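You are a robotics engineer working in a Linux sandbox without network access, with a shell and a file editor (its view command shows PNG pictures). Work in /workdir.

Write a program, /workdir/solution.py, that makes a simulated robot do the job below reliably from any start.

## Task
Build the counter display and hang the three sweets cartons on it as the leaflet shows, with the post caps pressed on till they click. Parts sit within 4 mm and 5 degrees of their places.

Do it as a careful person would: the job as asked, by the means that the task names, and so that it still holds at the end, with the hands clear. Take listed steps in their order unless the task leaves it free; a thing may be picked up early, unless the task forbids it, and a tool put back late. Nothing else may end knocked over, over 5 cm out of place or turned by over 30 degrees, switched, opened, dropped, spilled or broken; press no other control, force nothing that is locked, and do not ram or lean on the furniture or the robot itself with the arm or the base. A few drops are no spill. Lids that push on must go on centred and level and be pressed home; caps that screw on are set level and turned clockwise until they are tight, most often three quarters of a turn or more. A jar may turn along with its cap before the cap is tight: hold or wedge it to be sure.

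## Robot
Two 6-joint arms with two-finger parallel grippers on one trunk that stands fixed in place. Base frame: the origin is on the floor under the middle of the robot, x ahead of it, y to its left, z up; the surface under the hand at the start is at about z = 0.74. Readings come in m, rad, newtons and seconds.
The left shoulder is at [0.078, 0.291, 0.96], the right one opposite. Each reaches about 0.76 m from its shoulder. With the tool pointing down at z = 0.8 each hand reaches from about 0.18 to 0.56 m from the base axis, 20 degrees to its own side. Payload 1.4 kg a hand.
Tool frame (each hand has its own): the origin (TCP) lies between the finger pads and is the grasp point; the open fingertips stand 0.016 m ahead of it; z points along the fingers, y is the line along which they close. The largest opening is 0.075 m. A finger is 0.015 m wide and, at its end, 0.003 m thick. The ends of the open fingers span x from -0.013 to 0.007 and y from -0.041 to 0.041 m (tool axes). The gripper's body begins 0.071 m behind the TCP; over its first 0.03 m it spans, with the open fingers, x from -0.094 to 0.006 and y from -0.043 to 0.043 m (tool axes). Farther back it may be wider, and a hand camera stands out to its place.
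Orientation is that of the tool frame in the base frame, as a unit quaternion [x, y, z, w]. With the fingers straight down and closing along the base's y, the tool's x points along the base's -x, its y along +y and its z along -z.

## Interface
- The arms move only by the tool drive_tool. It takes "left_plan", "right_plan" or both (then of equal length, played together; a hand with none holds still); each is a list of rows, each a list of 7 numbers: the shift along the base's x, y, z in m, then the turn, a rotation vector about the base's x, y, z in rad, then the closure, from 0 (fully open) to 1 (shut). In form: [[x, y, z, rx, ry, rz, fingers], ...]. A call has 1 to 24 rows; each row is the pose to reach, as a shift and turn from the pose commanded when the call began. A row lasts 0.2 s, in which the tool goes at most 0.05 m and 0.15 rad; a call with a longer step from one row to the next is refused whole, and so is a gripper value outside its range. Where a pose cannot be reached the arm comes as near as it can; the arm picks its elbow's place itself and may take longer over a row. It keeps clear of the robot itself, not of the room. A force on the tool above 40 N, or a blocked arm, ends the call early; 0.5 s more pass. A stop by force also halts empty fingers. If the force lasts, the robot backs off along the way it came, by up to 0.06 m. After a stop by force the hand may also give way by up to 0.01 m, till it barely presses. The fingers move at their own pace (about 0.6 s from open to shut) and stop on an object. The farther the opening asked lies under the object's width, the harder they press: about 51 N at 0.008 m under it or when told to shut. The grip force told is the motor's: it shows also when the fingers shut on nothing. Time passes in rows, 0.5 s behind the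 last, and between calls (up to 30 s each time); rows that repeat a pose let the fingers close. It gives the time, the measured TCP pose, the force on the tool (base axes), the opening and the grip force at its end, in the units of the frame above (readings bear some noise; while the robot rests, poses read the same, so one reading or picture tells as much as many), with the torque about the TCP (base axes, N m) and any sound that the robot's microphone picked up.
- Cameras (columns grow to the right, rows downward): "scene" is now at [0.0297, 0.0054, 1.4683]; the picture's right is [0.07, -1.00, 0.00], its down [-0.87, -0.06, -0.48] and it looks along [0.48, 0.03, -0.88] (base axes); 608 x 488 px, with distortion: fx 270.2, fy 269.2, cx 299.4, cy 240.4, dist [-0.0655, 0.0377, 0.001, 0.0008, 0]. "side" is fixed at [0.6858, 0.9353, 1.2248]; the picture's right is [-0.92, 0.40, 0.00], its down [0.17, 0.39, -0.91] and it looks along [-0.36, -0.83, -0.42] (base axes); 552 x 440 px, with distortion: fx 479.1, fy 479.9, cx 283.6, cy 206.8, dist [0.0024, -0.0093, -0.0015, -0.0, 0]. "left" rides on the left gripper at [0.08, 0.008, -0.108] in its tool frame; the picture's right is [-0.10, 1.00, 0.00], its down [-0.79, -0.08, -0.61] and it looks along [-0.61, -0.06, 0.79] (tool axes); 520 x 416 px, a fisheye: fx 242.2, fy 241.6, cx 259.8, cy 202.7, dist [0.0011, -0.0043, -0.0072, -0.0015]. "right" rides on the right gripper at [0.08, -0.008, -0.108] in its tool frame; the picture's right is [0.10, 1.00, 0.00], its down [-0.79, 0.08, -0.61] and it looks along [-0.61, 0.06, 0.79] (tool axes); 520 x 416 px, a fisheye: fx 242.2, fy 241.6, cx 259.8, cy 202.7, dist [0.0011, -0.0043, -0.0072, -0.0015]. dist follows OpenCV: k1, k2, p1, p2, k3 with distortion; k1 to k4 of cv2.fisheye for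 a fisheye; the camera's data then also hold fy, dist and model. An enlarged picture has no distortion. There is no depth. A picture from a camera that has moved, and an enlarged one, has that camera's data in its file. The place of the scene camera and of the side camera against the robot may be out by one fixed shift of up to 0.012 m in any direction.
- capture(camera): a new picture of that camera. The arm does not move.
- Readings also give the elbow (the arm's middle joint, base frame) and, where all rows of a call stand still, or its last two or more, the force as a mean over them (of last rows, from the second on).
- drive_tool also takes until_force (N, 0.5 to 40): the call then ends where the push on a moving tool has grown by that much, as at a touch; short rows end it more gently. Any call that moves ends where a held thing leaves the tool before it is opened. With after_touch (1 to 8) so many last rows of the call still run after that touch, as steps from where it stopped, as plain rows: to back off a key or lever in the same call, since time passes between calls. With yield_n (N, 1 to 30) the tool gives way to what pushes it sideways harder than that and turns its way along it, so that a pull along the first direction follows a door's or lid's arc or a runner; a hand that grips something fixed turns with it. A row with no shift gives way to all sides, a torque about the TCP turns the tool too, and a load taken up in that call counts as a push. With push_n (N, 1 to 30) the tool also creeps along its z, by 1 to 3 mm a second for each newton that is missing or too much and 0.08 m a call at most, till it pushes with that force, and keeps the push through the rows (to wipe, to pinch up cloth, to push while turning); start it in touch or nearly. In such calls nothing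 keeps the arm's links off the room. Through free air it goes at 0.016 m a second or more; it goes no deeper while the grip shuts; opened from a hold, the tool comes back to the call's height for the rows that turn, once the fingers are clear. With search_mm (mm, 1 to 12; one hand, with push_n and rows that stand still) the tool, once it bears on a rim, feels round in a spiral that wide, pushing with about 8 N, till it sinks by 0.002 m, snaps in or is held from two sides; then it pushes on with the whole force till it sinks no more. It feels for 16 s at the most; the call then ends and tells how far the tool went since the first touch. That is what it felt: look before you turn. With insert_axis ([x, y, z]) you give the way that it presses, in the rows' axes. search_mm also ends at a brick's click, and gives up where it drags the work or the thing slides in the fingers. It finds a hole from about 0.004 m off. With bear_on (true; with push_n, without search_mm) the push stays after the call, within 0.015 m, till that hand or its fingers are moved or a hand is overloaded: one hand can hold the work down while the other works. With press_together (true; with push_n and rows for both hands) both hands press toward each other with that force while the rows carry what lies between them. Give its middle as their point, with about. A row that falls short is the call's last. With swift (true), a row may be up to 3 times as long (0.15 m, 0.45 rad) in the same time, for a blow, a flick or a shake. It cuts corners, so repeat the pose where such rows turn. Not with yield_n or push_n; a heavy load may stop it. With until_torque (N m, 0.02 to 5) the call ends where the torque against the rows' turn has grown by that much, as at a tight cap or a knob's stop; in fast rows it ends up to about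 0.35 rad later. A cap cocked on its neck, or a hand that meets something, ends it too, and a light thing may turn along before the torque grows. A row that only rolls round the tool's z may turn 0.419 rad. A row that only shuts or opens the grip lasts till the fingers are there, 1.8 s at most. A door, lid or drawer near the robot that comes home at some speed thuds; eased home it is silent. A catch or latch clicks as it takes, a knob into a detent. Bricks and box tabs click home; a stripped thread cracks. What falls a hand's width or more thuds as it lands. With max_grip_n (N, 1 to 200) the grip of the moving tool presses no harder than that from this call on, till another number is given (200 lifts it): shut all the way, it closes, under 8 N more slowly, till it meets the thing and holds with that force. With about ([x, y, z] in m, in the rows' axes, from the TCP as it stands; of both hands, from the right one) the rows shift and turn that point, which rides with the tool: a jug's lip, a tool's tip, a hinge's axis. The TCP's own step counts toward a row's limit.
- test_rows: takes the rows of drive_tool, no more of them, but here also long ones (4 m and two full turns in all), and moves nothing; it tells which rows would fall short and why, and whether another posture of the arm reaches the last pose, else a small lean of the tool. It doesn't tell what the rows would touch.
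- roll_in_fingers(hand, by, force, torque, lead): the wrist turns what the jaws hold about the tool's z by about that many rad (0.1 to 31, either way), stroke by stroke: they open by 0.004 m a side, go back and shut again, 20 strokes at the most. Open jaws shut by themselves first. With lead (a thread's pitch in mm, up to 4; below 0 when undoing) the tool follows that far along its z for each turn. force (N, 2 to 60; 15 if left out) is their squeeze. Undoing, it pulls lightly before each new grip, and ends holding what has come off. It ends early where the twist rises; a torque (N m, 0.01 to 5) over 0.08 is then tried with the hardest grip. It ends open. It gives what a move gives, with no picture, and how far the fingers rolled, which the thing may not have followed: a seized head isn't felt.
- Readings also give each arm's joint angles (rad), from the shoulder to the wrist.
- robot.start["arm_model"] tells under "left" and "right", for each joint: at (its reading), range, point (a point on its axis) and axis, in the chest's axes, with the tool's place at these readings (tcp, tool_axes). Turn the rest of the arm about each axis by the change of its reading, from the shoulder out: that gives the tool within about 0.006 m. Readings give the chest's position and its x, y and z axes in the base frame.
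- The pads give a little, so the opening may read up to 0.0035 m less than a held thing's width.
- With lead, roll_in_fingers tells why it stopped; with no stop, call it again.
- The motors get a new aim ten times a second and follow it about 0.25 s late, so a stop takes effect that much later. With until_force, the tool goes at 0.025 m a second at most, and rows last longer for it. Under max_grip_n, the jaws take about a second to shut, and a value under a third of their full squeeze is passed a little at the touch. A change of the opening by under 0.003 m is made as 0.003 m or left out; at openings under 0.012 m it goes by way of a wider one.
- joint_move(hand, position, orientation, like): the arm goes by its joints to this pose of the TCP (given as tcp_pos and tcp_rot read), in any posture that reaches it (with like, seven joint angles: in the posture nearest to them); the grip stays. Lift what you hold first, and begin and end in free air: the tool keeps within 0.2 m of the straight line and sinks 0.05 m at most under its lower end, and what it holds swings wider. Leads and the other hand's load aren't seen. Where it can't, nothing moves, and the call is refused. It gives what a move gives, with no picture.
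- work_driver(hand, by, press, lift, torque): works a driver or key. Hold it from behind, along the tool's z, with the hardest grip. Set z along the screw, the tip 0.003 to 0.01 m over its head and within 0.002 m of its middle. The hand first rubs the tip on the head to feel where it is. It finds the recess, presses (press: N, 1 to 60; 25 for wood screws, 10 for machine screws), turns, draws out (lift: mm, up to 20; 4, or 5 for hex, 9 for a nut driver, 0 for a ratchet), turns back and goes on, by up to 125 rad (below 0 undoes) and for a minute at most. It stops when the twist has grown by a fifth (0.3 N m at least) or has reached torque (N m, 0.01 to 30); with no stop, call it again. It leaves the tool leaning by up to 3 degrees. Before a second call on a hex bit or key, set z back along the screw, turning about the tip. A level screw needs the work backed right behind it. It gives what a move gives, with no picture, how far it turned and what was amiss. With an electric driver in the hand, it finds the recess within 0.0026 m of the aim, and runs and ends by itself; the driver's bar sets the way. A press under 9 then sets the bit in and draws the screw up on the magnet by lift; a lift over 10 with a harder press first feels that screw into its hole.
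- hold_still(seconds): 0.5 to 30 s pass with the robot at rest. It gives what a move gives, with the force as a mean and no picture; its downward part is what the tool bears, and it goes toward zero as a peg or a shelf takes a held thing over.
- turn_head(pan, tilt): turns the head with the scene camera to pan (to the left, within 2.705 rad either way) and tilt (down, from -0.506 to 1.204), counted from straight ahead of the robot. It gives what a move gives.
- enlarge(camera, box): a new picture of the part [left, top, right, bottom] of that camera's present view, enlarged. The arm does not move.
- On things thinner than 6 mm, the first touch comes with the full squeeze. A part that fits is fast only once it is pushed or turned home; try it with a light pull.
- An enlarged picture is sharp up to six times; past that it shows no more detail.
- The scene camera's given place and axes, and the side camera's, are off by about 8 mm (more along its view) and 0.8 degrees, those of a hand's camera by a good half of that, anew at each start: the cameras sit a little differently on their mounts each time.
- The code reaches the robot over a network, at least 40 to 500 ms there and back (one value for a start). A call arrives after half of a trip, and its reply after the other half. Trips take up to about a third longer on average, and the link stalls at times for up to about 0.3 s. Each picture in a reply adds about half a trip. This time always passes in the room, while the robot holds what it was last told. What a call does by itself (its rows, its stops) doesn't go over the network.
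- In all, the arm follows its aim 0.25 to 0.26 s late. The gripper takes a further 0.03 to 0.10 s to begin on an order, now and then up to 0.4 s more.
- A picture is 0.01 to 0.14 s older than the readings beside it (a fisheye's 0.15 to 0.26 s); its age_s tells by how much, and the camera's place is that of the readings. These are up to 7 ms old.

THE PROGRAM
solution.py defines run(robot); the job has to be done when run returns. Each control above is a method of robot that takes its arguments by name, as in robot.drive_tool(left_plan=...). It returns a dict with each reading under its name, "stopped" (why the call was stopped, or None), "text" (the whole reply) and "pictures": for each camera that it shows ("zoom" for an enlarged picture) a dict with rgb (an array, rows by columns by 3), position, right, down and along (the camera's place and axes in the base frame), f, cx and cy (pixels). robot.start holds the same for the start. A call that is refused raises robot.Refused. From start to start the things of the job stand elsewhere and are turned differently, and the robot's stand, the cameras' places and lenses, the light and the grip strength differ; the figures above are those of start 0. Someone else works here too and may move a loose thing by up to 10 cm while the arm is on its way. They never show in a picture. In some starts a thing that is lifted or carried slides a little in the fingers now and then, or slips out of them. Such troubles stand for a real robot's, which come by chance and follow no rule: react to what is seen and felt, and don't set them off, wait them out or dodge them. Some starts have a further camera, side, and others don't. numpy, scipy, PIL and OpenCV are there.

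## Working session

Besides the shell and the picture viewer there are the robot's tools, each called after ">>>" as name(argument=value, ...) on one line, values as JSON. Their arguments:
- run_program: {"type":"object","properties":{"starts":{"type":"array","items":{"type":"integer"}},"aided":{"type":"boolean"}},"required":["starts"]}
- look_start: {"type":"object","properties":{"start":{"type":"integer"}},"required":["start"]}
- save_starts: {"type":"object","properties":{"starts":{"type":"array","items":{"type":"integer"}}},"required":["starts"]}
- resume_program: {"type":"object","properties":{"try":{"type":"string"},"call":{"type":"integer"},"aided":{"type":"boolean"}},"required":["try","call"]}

Start 0 reads:
time_s: 0.0
left_tcp_pos: [0.3, 0.1479, 1.0147]
left_tcp_rot: [0.001, 1.0, 0.001, 0.002]
left_force: [-0.4, 0.7, -0.1]
left_wrist_torque: [-0.02, 0.0, 0.0]
left_width: 0.0751
left_finger_force: 0.1
left_joint angles: [0.492, 0.199, 0.0, 1.468, 1.473, 1.574, 0.49]
left_elbow: [0.1231, 0.2662, 1.219]
right_tcp_pos: [0.3064, -0.133, 1.0152]
right_tcp_rot: [-0.002, 1.0, 0.002, 0.0]
right_force: [0.6, 0.3, -0.3]
right_wrist_torque: [0.0, 0.0, -0.01]
right_width: 0.0751
right_finger_force: 0.1
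right_joint angles: [0.52, 0.25, 0.0, 1.405, 1.485, 1.567, 0.517]
right_elbow: [0.134, -0.258, 1.2161]
chest position: [-0.0, 0.0002, 0.9599]
chest axes: [[1.0, 0.0004, 0.0], [-0.0004, 1.0, 0.0], [0.0, 0.0, 1.0]]
head pan, tilt: [0.072, 1.07]
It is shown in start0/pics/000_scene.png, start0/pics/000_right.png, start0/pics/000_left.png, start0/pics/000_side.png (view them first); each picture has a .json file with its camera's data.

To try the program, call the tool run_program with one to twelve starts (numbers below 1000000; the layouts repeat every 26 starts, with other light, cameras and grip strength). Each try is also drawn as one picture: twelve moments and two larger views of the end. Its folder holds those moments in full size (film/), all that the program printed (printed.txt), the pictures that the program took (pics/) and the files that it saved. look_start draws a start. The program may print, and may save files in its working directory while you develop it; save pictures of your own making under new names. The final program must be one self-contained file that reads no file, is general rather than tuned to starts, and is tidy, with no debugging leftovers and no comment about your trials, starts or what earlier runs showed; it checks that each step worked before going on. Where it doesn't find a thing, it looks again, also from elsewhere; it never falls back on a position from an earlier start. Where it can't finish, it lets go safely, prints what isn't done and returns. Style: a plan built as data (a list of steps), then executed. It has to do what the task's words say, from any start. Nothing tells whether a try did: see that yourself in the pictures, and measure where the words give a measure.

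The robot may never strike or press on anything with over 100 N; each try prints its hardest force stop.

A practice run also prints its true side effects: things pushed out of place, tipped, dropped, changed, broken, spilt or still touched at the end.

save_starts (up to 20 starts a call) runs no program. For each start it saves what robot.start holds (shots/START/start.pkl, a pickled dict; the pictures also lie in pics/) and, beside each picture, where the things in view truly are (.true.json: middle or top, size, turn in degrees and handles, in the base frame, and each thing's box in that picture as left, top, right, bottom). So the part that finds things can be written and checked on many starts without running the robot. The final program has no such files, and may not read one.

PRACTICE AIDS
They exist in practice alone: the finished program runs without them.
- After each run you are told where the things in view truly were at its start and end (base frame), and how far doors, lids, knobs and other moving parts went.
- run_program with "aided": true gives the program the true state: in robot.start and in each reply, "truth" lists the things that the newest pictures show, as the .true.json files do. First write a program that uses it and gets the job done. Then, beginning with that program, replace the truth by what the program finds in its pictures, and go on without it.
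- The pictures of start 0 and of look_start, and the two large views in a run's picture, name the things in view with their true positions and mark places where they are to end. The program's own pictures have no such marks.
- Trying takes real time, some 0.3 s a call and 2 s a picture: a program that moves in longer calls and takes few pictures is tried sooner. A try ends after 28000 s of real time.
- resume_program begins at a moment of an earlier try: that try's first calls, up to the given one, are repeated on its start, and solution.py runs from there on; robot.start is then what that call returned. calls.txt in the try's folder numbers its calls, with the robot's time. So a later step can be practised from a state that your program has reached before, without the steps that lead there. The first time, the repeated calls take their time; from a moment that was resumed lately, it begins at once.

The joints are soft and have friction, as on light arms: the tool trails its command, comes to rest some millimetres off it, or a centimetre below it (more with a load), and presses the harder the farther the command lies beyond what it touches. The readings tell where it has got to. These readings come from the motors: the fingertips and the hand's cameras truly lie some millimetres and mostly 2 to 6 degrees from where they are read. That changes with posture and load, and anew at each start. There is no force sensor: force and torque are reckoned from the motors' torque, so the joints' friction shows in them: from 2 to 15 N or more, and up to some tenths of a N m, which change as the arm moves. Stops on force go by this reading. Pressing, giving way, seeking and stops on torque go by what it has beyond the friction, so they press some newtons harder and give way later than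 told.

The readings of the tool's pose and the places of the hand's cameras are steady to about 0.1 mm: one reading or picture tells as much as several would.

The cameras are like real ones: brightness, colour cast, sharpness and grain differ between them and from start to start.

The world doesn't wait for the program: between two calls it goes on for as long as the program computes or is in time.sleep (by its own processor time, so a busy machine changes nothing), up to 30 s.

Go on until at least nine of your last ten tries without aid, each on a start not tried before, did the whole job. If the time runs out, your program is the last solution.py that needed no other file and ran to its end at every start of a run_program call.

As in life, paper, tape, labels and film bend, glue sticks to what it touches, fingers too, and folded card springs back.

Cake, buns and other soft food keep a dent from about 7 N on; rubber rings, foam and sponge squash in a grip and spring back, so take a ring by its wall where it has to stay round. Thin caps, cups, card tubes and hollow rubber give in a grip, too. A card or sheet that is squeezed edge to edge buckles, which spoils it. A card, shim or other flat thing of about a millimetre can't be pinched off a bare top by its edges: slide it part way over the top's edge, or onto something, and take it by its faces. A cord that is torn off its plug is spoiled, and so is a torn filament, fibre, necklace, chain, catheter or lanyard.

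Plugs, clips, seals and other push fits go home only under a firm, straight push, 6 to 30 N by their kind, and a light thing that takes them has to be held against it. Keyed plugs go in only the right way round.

```bash
cd /workdir; ls -laR . | head -50; nproc; free -g; python3 -c "import cv2, numpy, scipy; print(cv2.__version__, numpy.__version__, scipy.__version__)"; python3 --version
```

```text
.:
total 16
drwxr-xr-x  4 agent agent 4096 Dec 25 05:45 .
drwxr-xr-x 22 root  root  4096 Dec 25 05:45 ..
drwxr-xr-x  2 agent agent 4096 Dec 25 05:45 pics
drwxr-xr-x  3 agent agent 4096 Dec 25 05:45 start0

./pics:
total 8
drwxr-xr-x 2 agent agent 4096 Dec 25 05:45 .
drwxr-xr-x 4 agent agent 4096 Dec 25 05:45 ..

./start0:
total 12
drwxr-xr-x 3 agent agent 4096 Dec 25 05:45 .
drwxr-xr-x 4 agent agent 4096 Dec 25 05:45 ..
drwxr-xr-x 2 agent agent 4096 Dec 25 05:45 pics

./start0/pics:
total 1392
drwxr-xr-x 2 agent agent   4096 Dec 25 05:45 .
drwxr-xr-x 3 agent agent   4096 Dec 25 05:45 ..
-rw-r--r-- 1 agent agent    275 Jan  1  1970 000_left.json
-rw-r--r-- 1 agent agent 349723 Jan  1  1970 000_left.png
-rw-r--r-- 1 agent agent    276 Jan  1  1970 000_right.json
-rw-r--r-- 1 agent agent 300075 Jan  1  1970 000_right.png
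-rw-r--r-- 1 agent agent    274 Jan  1  1970 000_scene.json
-rw-r--r-- 1 agent agent 371826 Jan  1  1970 000_scene.png
-rw-r--r-- 1 agent agent    274 Jan  1  1970 000_side.json
-rw-r--r-- 1 agent agent 372139 Jan  1  1970 000_side.png
2
               total        used        free      shared  buff/cache   available
Mem:               3           0           3           0           0           3
Swap:              0           0           0
4.12.0 2.3.5 1.16.1
Python 3.13.15
```

View /workdir/start0/pics/000_scene.png

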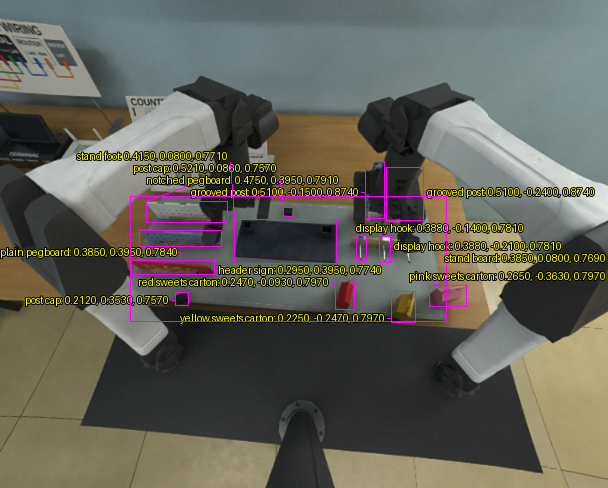

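View /workdir/start0/pics/000_right.png

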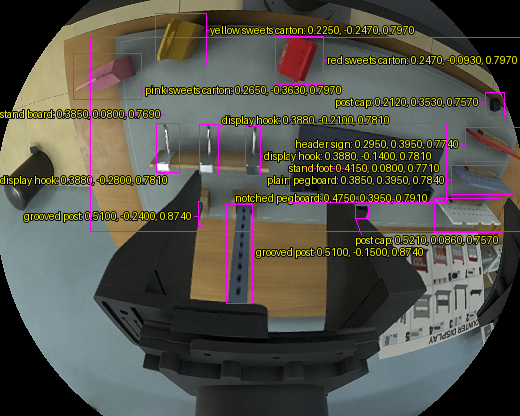

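View /workdir/start0/pics/000_left.png

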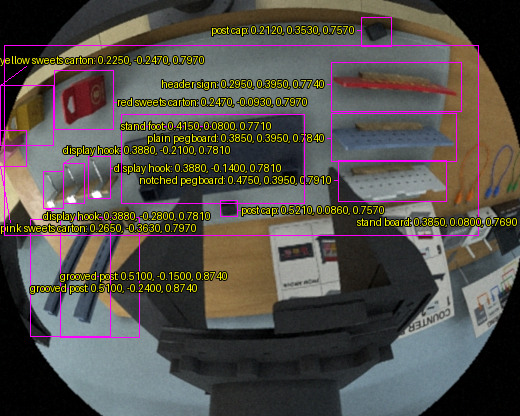

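View /workdir/start0/pics/000_side.png

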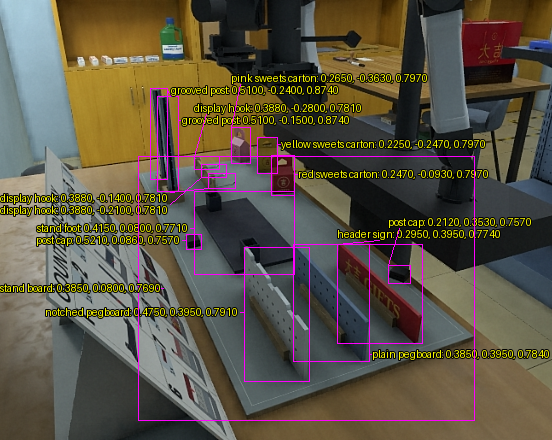

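>>> save_starts(starts=[0,1,2,3,4,5,6,7,8,9,10,11,12])

```text
shots/0: start.pkl, pics/000_scene.true.json, pics/000_right.true.json, pics/000_left.true.json, pics/000_side.true.json
shots/1: start.pkl, pics/000_scene.true.json, pics/000_right.true.json, pics/000_left.true.json, pics/000_side.true.json
shots/2: start.pkl, pics/000_scene.true.json, pics/000_right.true.json, pics/000_left.true.json, pics/000_side.true.json
shots/3: start.pkl, pics/000_scene.true.json, pics/000_right.true.json, pics/000_left.true.json, pics/000_side.true.json
shots/4: start.pkl, pics/000_scene.true.json, pics/000_right.true.json, pics/000_left.true.json, pics/000_side.true.json
shots/5: start.pkl, pics/000_scene.true.json, pics/000_right.true.json, pics/000_left.true.json, pics/000_side.true.json
shots/6: start.pkl, pics/000_scene.true.json, pics/000_right.true.json, pics/000_left.true.json, pics/000_side.true.json
shots/7: start.pkl, pics/000_scene.true.json, pics/000_right.true.json, pics/000_left.true.json, pics/000_side.true.json
shots/8: start.pkl, pics/000_scene.true.json, pics/000_right.true.json, pics/000_left.true.json, pics/000_side.true.json
shots/9: start.pkl, pics/000_scene.true.json, pics/000_right.true.json, pics/000_left.true.json, pics/000_side.true.json
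shots/10: start.pkl, pics/000_scene.true.json, pics/000_right.true.json, pics/000_left.true.json, pics/000_side.true.json
shots/11: start.pkl, pics/000_scene.true.json, pics/000_right.true.json, pics/000_left.true.json, pics/000_side.true.json
shots/12: start.pkl, pics/000_scene.true.json, pics/000_right.true.json, pics/000_left.true.json, pics/000_side.true.json
```

```bash
cd /workdir; cat start0/pics/*.json; ls -R . | head -60
```

```text
{"position": [0.2198, 0.1562, 1.1217], "right": [0.0981, 0.9952, 0.0024], "down": [0.784, -0.0787, 0.6157], "along": [0.6129, -0.0585, -0.788], "f": 242.2, "cx": 259.8, "cy": 202.7, "fy": 241.6, "dist": [0.0011, -0.0043, -0.0072, -0.0015], "model": "fisheye", "age_s": 0.242}{"position": [0.226, -0.1423, 1.1224], "right": [-0.1013, 0.9948, 0.0045], "down": [0.7854, 0.0772, 0.6141], "along": [0.6106, 0.0658, -0.7892], "f": 242.2, "cx": 259.8, "cy": 202.7, "fy": 241.6, "dist": [0.0011, -0.0043, -0.0072, -0.0015], "model": "fisheye", "age_s": 0.217}{"position": [0.0297, 0.0054, 1.4683], "right": [0.0712, -0.9975, 0.0], "down": [-0.8749, -0.0625, -0.4803], "along": [0.479, 0.0342, -0.8771], "f": 270.2, "cx": 299.4, "cy": 240.4, "fy": 269.2, "dist": [-0.0655, 0.0377, 0.001, 0.0008, 0], "model": "radial", "age_s": 0.024}{"position": [0.6858, 0.9353, 1.2248], "right": [-0.9155, 0.4022, 0.0], "down": [0.1694, 0.3856, -0.907], "along": [-0.3648, -0.8304, -0.4211], "f": 479.1, "cx": 283.6, "cy": 206.8, "fy": 479.9, "dist": [0.0024, -0.0093, -0.0015, -0.0, 0], "model": "radial", "age_s": 0.031}.:
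pics
shots
start0

./pics:

./shots:
0
1
10
11
12
2
3
4
5
6
7
8
9

./shots/0:
pics
start.pkl

./shots/0/pics:
000_left.json
000_left.png
000_left.true.json
000_right.json
000_right.png
000_right.true.json
000_scene.json
000_scene.png
000_scene.true.json
000_side.json
000_side.png
000_side.true.json

./shots/1:
pics
start.pkl

./shots/1/pics:
000_left.json
000_left.png
000_left.true.json
000_right.json
000_right.png
000_right.true.json
000_scene.json
000_scene.png
000_scene.true.json
000_side.json
000_side.png
000_side.true.json

./shots/10:
pics
```

```bash
cd /workdir; cat shots/0/pics/000_scene.true.json; python3 -c "
import pickle
s=pickle.load(open('shots/0/start.pkl','rb'))
for k,v in s.items():
    if k=='pictures':
        for c,p in v.items(): print(c,{a:(b if a!='rgb' else b.shape) for a,b in p.items()})
    else: print(k,repr(v))
"
```

```text
{"time_s": 0.0, "things": [{"name": "grooved post", "centre": [0.51, -0.15, 0.874], "size": [0.024, 0.02, 0.25], "yaw": -90.0, "tilt": 0, "foot_top_z": [0.749, 0.999], "box": [365, 161, 384, 218]}, {"name": "grooved post", "centre": [0.51, -0.24, 0.874], "size": [0.024, 0.02, 0.25], "yaw": -90.0, "tilt": 0, "foot_top_z": [0.749, 0.999], "box": [386, 167, 423, 220]}, {"name": "plain pegboard", "centre": [0.385, 0.395, 0.784], "size": [0.228, 0.006, 0.07], "yaw": -90.0, "tilt": 0, "foot_top_z": [0.749, 0.819], "box": [139, 230, 221, 246]}, {"name": "notched pegboard", "centre": [0.475, 0.395, 0.791], "size": [0.228, 0.006, 0.085], "yaw": -90.0, "tilt": 0, "foot_top_z": [0.749, 0.834], "box": [146, 201, 227, 222]}, {"name": "header sign", "centre": [0.295, 0.395, 0.774], "size": [0.228, 0.006, 0.05], "yaw": -90.0, "tilt": 0, "foot_top_z": [0.749, 0.799], "box": [131, 260, 214, 274]}, {"name": "display hook", "centre": [0.388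, -0.14, 0.781], "size": [0.02, 0.068, 0.044], "yaw": -90.0, "tilt": 1, "foot_top_z": [0.758, 0.803], "box": [356, 235, 366, 260]}, {"name": "red sweets carton", "centre": [0.247, -0.093, 0.797], "size": [0.052, 0.034, 0.096], "yaw": 167.0, "tilt": 0, "foot_top_z": [0.749, 0.845], "box": [335, 279, 354, 309]}, {"name": "display hook", "centre": [0.388, -0.21, 0.781], "size": [0.02, 0.068, 0.044], "yaw": -90.0, "tilt": 1, "foot_top_z": [0.758, 0.803], "box": [379, 236, 390, 262]}, {"name": "yellow sweets carton", "centre": [0.225, -0.247, 0.797], "size": [0.052, 0.034, 0.096], "yaw": -20.0, "tilt": 0, "foot_top_z": [0.749, 0.845], "box": [391, 291, 415, 322]}, {"name": "display hook", "centre": [0.388, -0.28, 0.781], "size": [0.02, 0.068, 0.044], "yaw": -90.0, "tilt": 1, "foot_top_z": [0.758, 0.803]}, {"name": "pink sweets carton", "centre": [0.265, -0.363, 0.797], "size": [0.052, 0.034, 0.096], "yaw": 104.0, "tilt": 0, "foot_top_z": [0.749, 0.845], "box": [429, 285, 466, 306]}, {"name": "post cap", "centre": [0.212, 0.353, 0.757], "size": [0.029, 0.025, 0.015], "yaw": 118.0, "tilt": 0, "foot_top_z": [0.749, 0.764], "box": [175, 292, 188, 305]}, {"name": "post cap", "centre": [0.521, 0.086, 0.757], "size": [0.029, 0.025, 0.015], "yaw": 89.0, "tilt": 0, "foot_top_z": [0.749, 0.764], "box": [283, 207, 293, 216]}, {"name": "stand foot", "centre": [0.415, 0.08, 0.771], "size": [0.3, 0.13, 0.045], "yaw": -90.0, "tilt": 0, "foot_top_z": [0.749, 0.794], "box": [234, 219, 336, 263]}, {"name": "stand board", "centre": [0.385, 0.08, 0.769], "size": [0.9, 0.36, 0.059], "yaw": -90.0, "tilt": 0, "foot_top_z": [0.74, 0.799], "box": [130, 196, 446, 321]}]}stopped None
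text 'time_s: 0.0\nleft_tcp_pos: [0.3, 0.1479, 1.0147]\nleft_tcp_rot: [0.001, 1.0, 0.001, 0.002]\nleft_force: [-0.4, 0.7, -0.1]\nleft_wrist_torque: [-0.02, 0.0, 0.0]\nleft_width: 0.0751\nleft_finger_force: 0.1\nleft_joint angles: [0.492, 0.199, 0.0, 1.468, 1.473, 1.574, 0.49]\nleft_elbow: [0.1231, 0.2662, 1.219]\nright_tcp_pos: [0.3064, -0.133, 1.0152]\nright_tcp_rot: [-0.002, 1.0, 0.002, 0.0]\nright_force: [0.6, 0.3, -0.3]\nright_wrist_torque: [0.0, 0.0, -0.01]\nright_width: 0.0751\nright_finger_force: 0.1\nright_joint angles: [0.52, 0.25, 0.0, 1.405, 1.485, 1.567, 0.517]\nright_elbow: [0.134, -0.258, 1.2161]\nchest position: [-0.0, 0.0002, 0.9599]\nchest axes: [[1.0, 0.0004, 0.0], [-0.0004, 1.0, 0.0], [0.0, 0.0, 1.0]]\nhead pan, tilt: [0.072, 1.07]'
time_s 0.0
left_tcp_pos [0.3, 0.1479, 1.0147]
left_tcp_rot [0.001, 1.0, 0.001, 0.002]
left_force [-0.4, 0.7, -0.1]
left_wrist_torque [-0.02, 0.0, 0.0]
left_width 0.0751
left_finger_force 0.1
left_joint angles [0.492, 0.199, 0.0, 1.468, 1.473, 1.574, 0.49]
left_elbow [0.1231, 0.2662, 1.219]
right_tcp_pos [0.3064, -0.133, 1.0152]
right_tcp_rot [-0.002, 1.0, 0.002, 0.0]
right_force [0.6, 0.3, -0.3]
right_wrist_torque [0.0, 0.0, -0.01]
right_width 0.0751
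right_finger_force 0.1
right_joint angles [0.52, 0.25, 0.0, 1.405, 1.485, 1.567, 0.517]
right_elbow [0.134, -0.258, 1.2161]
chest position [-0.0, 0.0002, 0.9599]
chest axes [[1.0, 0.0004, 0.0], [-0.0004, 1.0, 0.0], [0.0, 0.0, 1.0]]
head pan, tilt [0.072, 1.07]
scene {'position': array([0.0297, 0.0054, 1.4683]), 'right': array([ 0.0712, -0.9975,  0.    ]), 'down': array([-0.8749, -0.0625, -0.4803]), 'along': array([ 0.479 ,  0.0342, -0.8771]), 'f': 270.2, 'cx': 299.4, 'cy': 240.4, 'fy': 269.2, 'dist': array([-0.0655,  0.0377,  0.001 ,  0.0008,  0.    ]), 'model': 'radial', 'age_s': 0.024, 'rgb': (488, 608, 3)}
right {'position': array([ 0.226 , -0.1423,  1.1224]), 'right': array([-0.1013,  0.9948,  0.0045]), 'down': array([0.7854, 0.0772, 0.6141]), 'along': array([ 0.6106,  0.0658, -0.7892]), 'f': 242.2, 'cx': 259.8, 'cy': 202.7, 'fy': 241.6, 'dist': array([ 0.0011, -0.0043, -0.0072, -0.0015]), 'model': 'fisheye', 'age_s': 0.217, 'rgb': (416, 520, 3)}
left {'position': array([0.2198, 0.1562, 1.1217]), 'right': array([0.0981, 0.9952, 0.0024]), 'down': array([ 0.784 , -0.0787,  0.6157]), 'along': array([ 0.6129, -0.0585, -0.788 ]), 'f': 242.2, 'cx': 259.8, 'cy': 202.7, 'fy': 241.6, 'dist': array([ 0.0011, -0.0043, -0.0072, -0.0015]), 'model': 'fisheye', 'age_s': 0.242, 'rgb': (416, 520, 3)}
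side {'position': array([0.6858, 0.9353, 1.2248]), 'right': array([-0.9155,  0.4022,  0.    ]), 'down': array([ 0.1694,  0.3856, -0.907 ]), 'along': array([-0.3648, -0.8304, -0.4211]), 'f': 479.1, 'cx': 283.6, 'cy': 206.8, 'fy': 479.9, 'dist': array([ 0.0024, -0.0093, -0.0015, -0.    ,  0.    ]), 'model': 'radial', 'age_s': 0.031, 'rgb': (440, 552, 3)}
arm_model {'left': {'at': [0.49288, 0.19862, 0.0, 1.46782, 1.47306, 1.57359, 0.49114], 'range': [[-2.58309, 3.01942], [-1.53589, 2.05949], [0.0, 0.0], [0.03491, 3.05433], [-1.53589, 1.53589], [0.03491, 3.10669], [-2.05949, 2.05949]], 'point': [[0.06, 0.3, -0.0409], [0.0776, 0.2905, 0.0], [0.0776, 0.2905, 0.0], [0.1235, 0.2659, 0.2588], [0.3434, 0.1478, 0.2952], [0.3783, 0.129, 0.2212], [0.3437, 0.1478, 0.1859]], 'axis': [[0.0, 0.0, -1.0], [0.4732, 0.881, 0.0], [0.0, 0.0, 0.0], [0.4732, 0.881, 0.0], [0.4732, 0.881, 0.0], [0.881, -0.4732, 0.0021], [-0.0032, -0.0015, 1.0]], 'slides': [False, False, False, False, False, False, False], 'tcp': [0.3001, 0.148, 0.0547], 'tool_axes': [[-1.0, 0.0017, -0.0032], [0.0017, 1.0, 0.0015], [0.0032, 0.0015, -1.0]]}, 'right': {'at': [0.52011, 0.24871, 0.0, 1.40482, 1.48528, 1.56748, 0.51732], 'range': [[-2.58309, 3.01942], [-1.53589, 2.05949], [0.0, 0.0], [0.03491, 3.05433], [-1.53589, 1.53589], [0.03491, 3.10669], [-2.05949, 2.05949]], 'point': [[0.06, -0.3, -0.0409], [0.0773, -0.29, 0.0], [0.0773, -0.29, 0.0], [0.1337, -0.2577, 0.2559], [0.3499, -0.1339, 0.2954], [0.3844, -0.1142, 0.2215], [0.3501, -0.1337, 0.1861]], 'axis': [[0.0, 0.0, 1.0], [-0.497, 0.8677, 0.0], [0.0, 0.0, 0.0], [-0.497, 0.8677, 0.0], [-0.497, 0.8677, 0.0], [-0.8677, -0.497, -0.0027], [0.0007, 0.0042, -1.0]], 'slides': [False, False, False, False, False, False, False], 'tcp': [0.3062, -0.1333, 0.0551], 'tool_axes': [[-1.0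, -0.0028, -0.0007], [-0.0028, 1.0, 0.0042], [0.0007, 0.0042, -1.0]]}}
```

>>> save_starts(starts=[13,14,15,16,17,18,19,20,21,22,23,24,25])

```text
shots/13: start.pkl, pics/000_scene.true.json, pics/000_right.true.json, pics/000_left.true.json, pics/000_side.true.json
shots/14: start.pkl, pics/000_scene.true.json, pics/000_right.true.json, pics/000_left.true.json, pics/000_side.true.json
shots/15: start.pkl, pics/000_scene.true.json, pics/000_right.true.json, pics/000_left.true.json, pics/000_side.true.json
shots/16: start.pkl, pics/000_scene.true.json, pics/000_right.true.json, pics/000_left.true.json, pics/000_side.true.json
shots/17: start.pkl, pics/000_scene.true.json, pics/000_right.true.json, pics/000_left.true.json, pics/000_side.true.json
shots/18: start.pkl, pics/000_scene.true.json, pics/000_right.true.json, pics/000_left.true.json, pics/000_side.true.json
shots/19: start.pkl, pics/000_scene.true.json, pics/000_right.true.json, pics/000_left.true.json, pics/000_side.true.json
shots/20: start.pkl, pics/000_scene.true.json, pics/000_right.true.json, pics/000_left.true.json, pics/000_side.true.json
shots/21: start.pkl, pics/000_scene.true.json, pics/000_right.true.json, pics/000_left.true.json, pics/000_side.true.json
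shots/22: start.pkl, pics/000_scene.true.json, pics/000_right.true.json, pics/000_left.true.json, pics/000_side.true.json
shots/23: start.pkl, pics/000_scene.true.json, pics/000_right.true.json, pics/000_left.true.json, pics/000_side.true.json
shots/24: start.pkl, pics/000_scene.true.json, pics/000_right.true.json, pics/000_left.true.json, pics/000_side.true.json
shots/25: start.pkl, pics/000_scene.true.json, pics/000_right.true.json, pics/000_left.true.json, pics/000_side.true.json
```

```bash
cd /workdir; cat > layouts.py <<'E'
import json,glob,pickle
for i in range(26):
    th={}
    for f in sorted(glob.glob(f'shots/{i}/pics/*.true.json')):
        for t in json.load(open(f))['things']:
            th[(t['name'],tuple(t['centre']))]=t
    s=pickle.load(open(f'shots/{i}/start.pkl','rb'))
    print('== start',i,list(s['pictures']),s['left_tcp_pos'],s['right_tcp_pos'],s['head pan, tilt'],s['chest position'],s['chest axes'][0])
    for k in sorted(th):
        t=th[k]
        print('   ',t['name'][:14].ljust(14),t['centre'],t['yaw'],t['size'] if i<1 or t['name'].startswith('stand') else '')
E
python3 layouts.py | head -140
```

```text
== start 0 ['scene', 'right', 'left', 'side'] [0.3, 0.1479, 1.0147] [0.3064, -0.133, 1.0152] [0.072, 1.07] [-0.0, 0.0002, 0.9599] [1.0, 0.0004, 0.0]
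    display hook   [0.388, -0.28, 0.781] -90.0 [0.02, 0.068, 0.044]
    display hook   [0.388, -0.21, 0.781] -90.0 [0.02, 0.068, 0.044]
    display hook   [0.388, -0.14, 0.781] -90.0 [0.02, 0.068, 0.044]
    grooved post   [0.51, -0.24, 0.874] -90.0 [0.024, 0.02, 0.25]
    grooved post   [0.51, -0.15, 0.874] -90.0 [0.024, 0.02, 0.25]
    header sign    [0.295, 0.395, 0.774] -90.0 [0.228, 0.006, 0.05]
    notched pegboa [0.475, 0.395, 0.791] -90.0 [0.228, 0.006, 0.085]
    pink sweets ca [0.265, -0.363, 0.797] 104.0 [0.052, 0.034, 0.096]
    plain pegboard [0.385, 0.395, 0.784] -90.0 [0.228, 0.006, 0.07]
    post cap       [0.212, 0.353, 0.757] 118.0 [0.029, 0.025, 0.015]
    post cap       [0.521, 0.086, 0.757] 89.0 [0.029, 0.025, 0.015]
    red sweets car [0.247, -0.093, 0.797] 167.0 [0.052, 0.034, 0.096]
    stand board    [0.385, 0.08, 0.769] -90.0 [0.9, 0.36, 0.059]
    stand foot     [0.415, 0.08, 0.771] -90.0 [0.3, 0.13, 0.045]
    yellow sweets  [0.225, -0.247, 0.797] -20.0 [0.052, 0.034, 0.096]
== start 1 ['scene', 'right', 'left', 'side'] [0.2845, 0.1757, 1.0148] [0.271, -0.4462, 1.0128] [0.044, 1.0] [0.0002, 0.0002, 0.96] [1.0, 0.0, 0.0]
    display hook   [0.438, -0.28, 0.781] -90.0 
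    display hook   [0.438, -0.21, 0.781] -90.0 
    display hook   [0.438, -0.14, 0.781] -90.0 
    grooved post   [0.56, -0.24, 0.874] -90.0 
    grooved post   [0.56, -0.15, 0.874] -90.0 
    header sign    [0.345, 0.395, 0.774] -90.0 
    notched pegboa [0.525, 0.395, 0.791] -90.0 
    pink sweets ca [0.42, -0.447, 0.757] 17.0 
    plain pegboard [0.435, 0.395, 0.784] -90.0 
    post cap       [0.288, -0.047, 0.757] -104.0 
    post cap       [0.299, 0.426, 0.757] -103.0 
    red sweets car [0.295, 0.19, 0.797] 35.0 
    stand board    [0.435, 0.08, 0.769] -90.0 [0.9, 0.36, 0.059]
    stand foot     [0.465, 0.08, 0.771] -90.0 [0.3, 0.13, 0.045]
    yellow sweets  [0.351, -0.086, 0.797] 58.0 
== start 2 ['scene', 'right', 'left', 'side'] [0.2587, 0.4599, 1.0132] [0.26, -0.4598, 1.0128] [0.269, 1.065] [0.0001, -0.0001, 0.96] [1.0, 0.0, 0.0]
    display hook   [0.488, -0.28, 0.781] -90.0 
    display hook   [0.488, -0.21, 0.781] -90.0 
    display hook   [0.488, -0.14, 0.781] -90.0 
    grooved post   [0.61, -0.24, 0.874] -90.0 
    grooved post   [0.61, -0.15, 0.874] -90.0 
    header sign    [0.395, 0.395, 0.774] -90.0 
    notched pegboa [0.575, 0.395, 0.791] -90.0 
    pink sweets ca [0.357, -0.115, 0.797] -62.0 
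    plain pegboard [0.485, 0.395, 0.784] -90.0 
    post cap       [0.366, -0.178, 0.757] -135.0 
    post cap       [0.407, -0.018, 0.757] -99.0 
    red sweets car [0.41, 0.144, 0.797] -95.0 
    yellow sweets  [0.741, -0.229, 0.757] 74.0 
== start 3 ['scene', 'right', 'left', 'side'] [0.2773, 0.433, 1.0118] [0.2381, -0.4867, 1.0149] [-0.047, 0.806] [-0.0002, -0.0, 0.96] [1.0, 0.0004, 0.0]
    display hook   [0.488, -0.28, 0.781] -90.0 
    display hook   [0.488, -0.21, 0.781] -90.0 
    display hook   [0.488, -0.14, 0.781] -90.0 
    grooved post   [0.61, -0.24, 0.874] -90.0 
    grooved post   [0.61, -0.15, 0.874] -90.0 
    header sign    [0.395, 0.395, 0.774] -90.0 
    notched pegboa [0.575, 0.395, 0.791] -90.0 
    pink sweets ca [0.362, -0.038, 0.797] 61.0 
    plain pegboard [0.485, 0.395, 0.784] -90.0 
    post cap       [0.348, 0.436, 0.757] 10.0 
    post cap       [0.664, -0.127, 0.757] -67.0 
    red sweets car [0.32, -0.336, 0.797] 100.0 
    yellow sweets  [0.409, -0.287, 0.797] -116.0 
== start 4 ['scene', 'right', 'left', 'side'] [0.3075, 0.3004, 1.0147] [0.3044, -0.4177, 1.0145] [-0.227, 1.035] [0.0002, -0.0001, 0.9602] [1.0, 0.0, 0.0]
    display hook   [0.388, -0.43, 0.781] -90.0 
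    display hook   [0.388, -0.36, 0.781] -90.0 
    display hook   [0.388, -0.29, 0.781] -90.0 
    grooved post   [0.51, -0.39, 0.874] -90.0 
    grooved post   [0.51, -0.3, 0.874] -90.0 
    header sign    [0.295, 0.245, 0.774] -90.0 
    leaflet        [0.695, 0.258, 0.873] -89.0 
    notched pegboa [0.475, 0.245, 0.791] -90.0 Traceback (most recent call last):
  File "/workdir/layouts.py", line 11, in <module>
    print('   ',t['name'][:14].ljust(14),t['centre'],t['yaw'],t['size'] if i<1 or t['name'].startswith('stand') else '')
                                                     ~^^^^^^^
KeyError: 'yaw'
```

```bash
cd /workdir; python3 -c "
import pickle,cv2,numpy as np
ims=[]
for i in range(12):
    s=pickle.load(open(f'shots/{i}/start.pkl','rb'))
    im=s['pictures']['scene']['rgb'][:,:,::-1]
    ims.append(cv2.resize(im,(608,488))[60:400])
cv2.imwrite('/tmp/a.png',np.vstack([np.hstack(ims[j*3:j*3+3]) for j in range(4)]))
s=pickle.load(open(f'shots/0/start.pkl','rb'))
cv2.imwrite('/tmp/b.png',cv2.resize(s['pictures']['side']['rgb'][:,:,::-1],None,fx=2.5,fy=2.5,interpolation=cv2.INTER_CUBIC))
"
```

```text
(no output)
```

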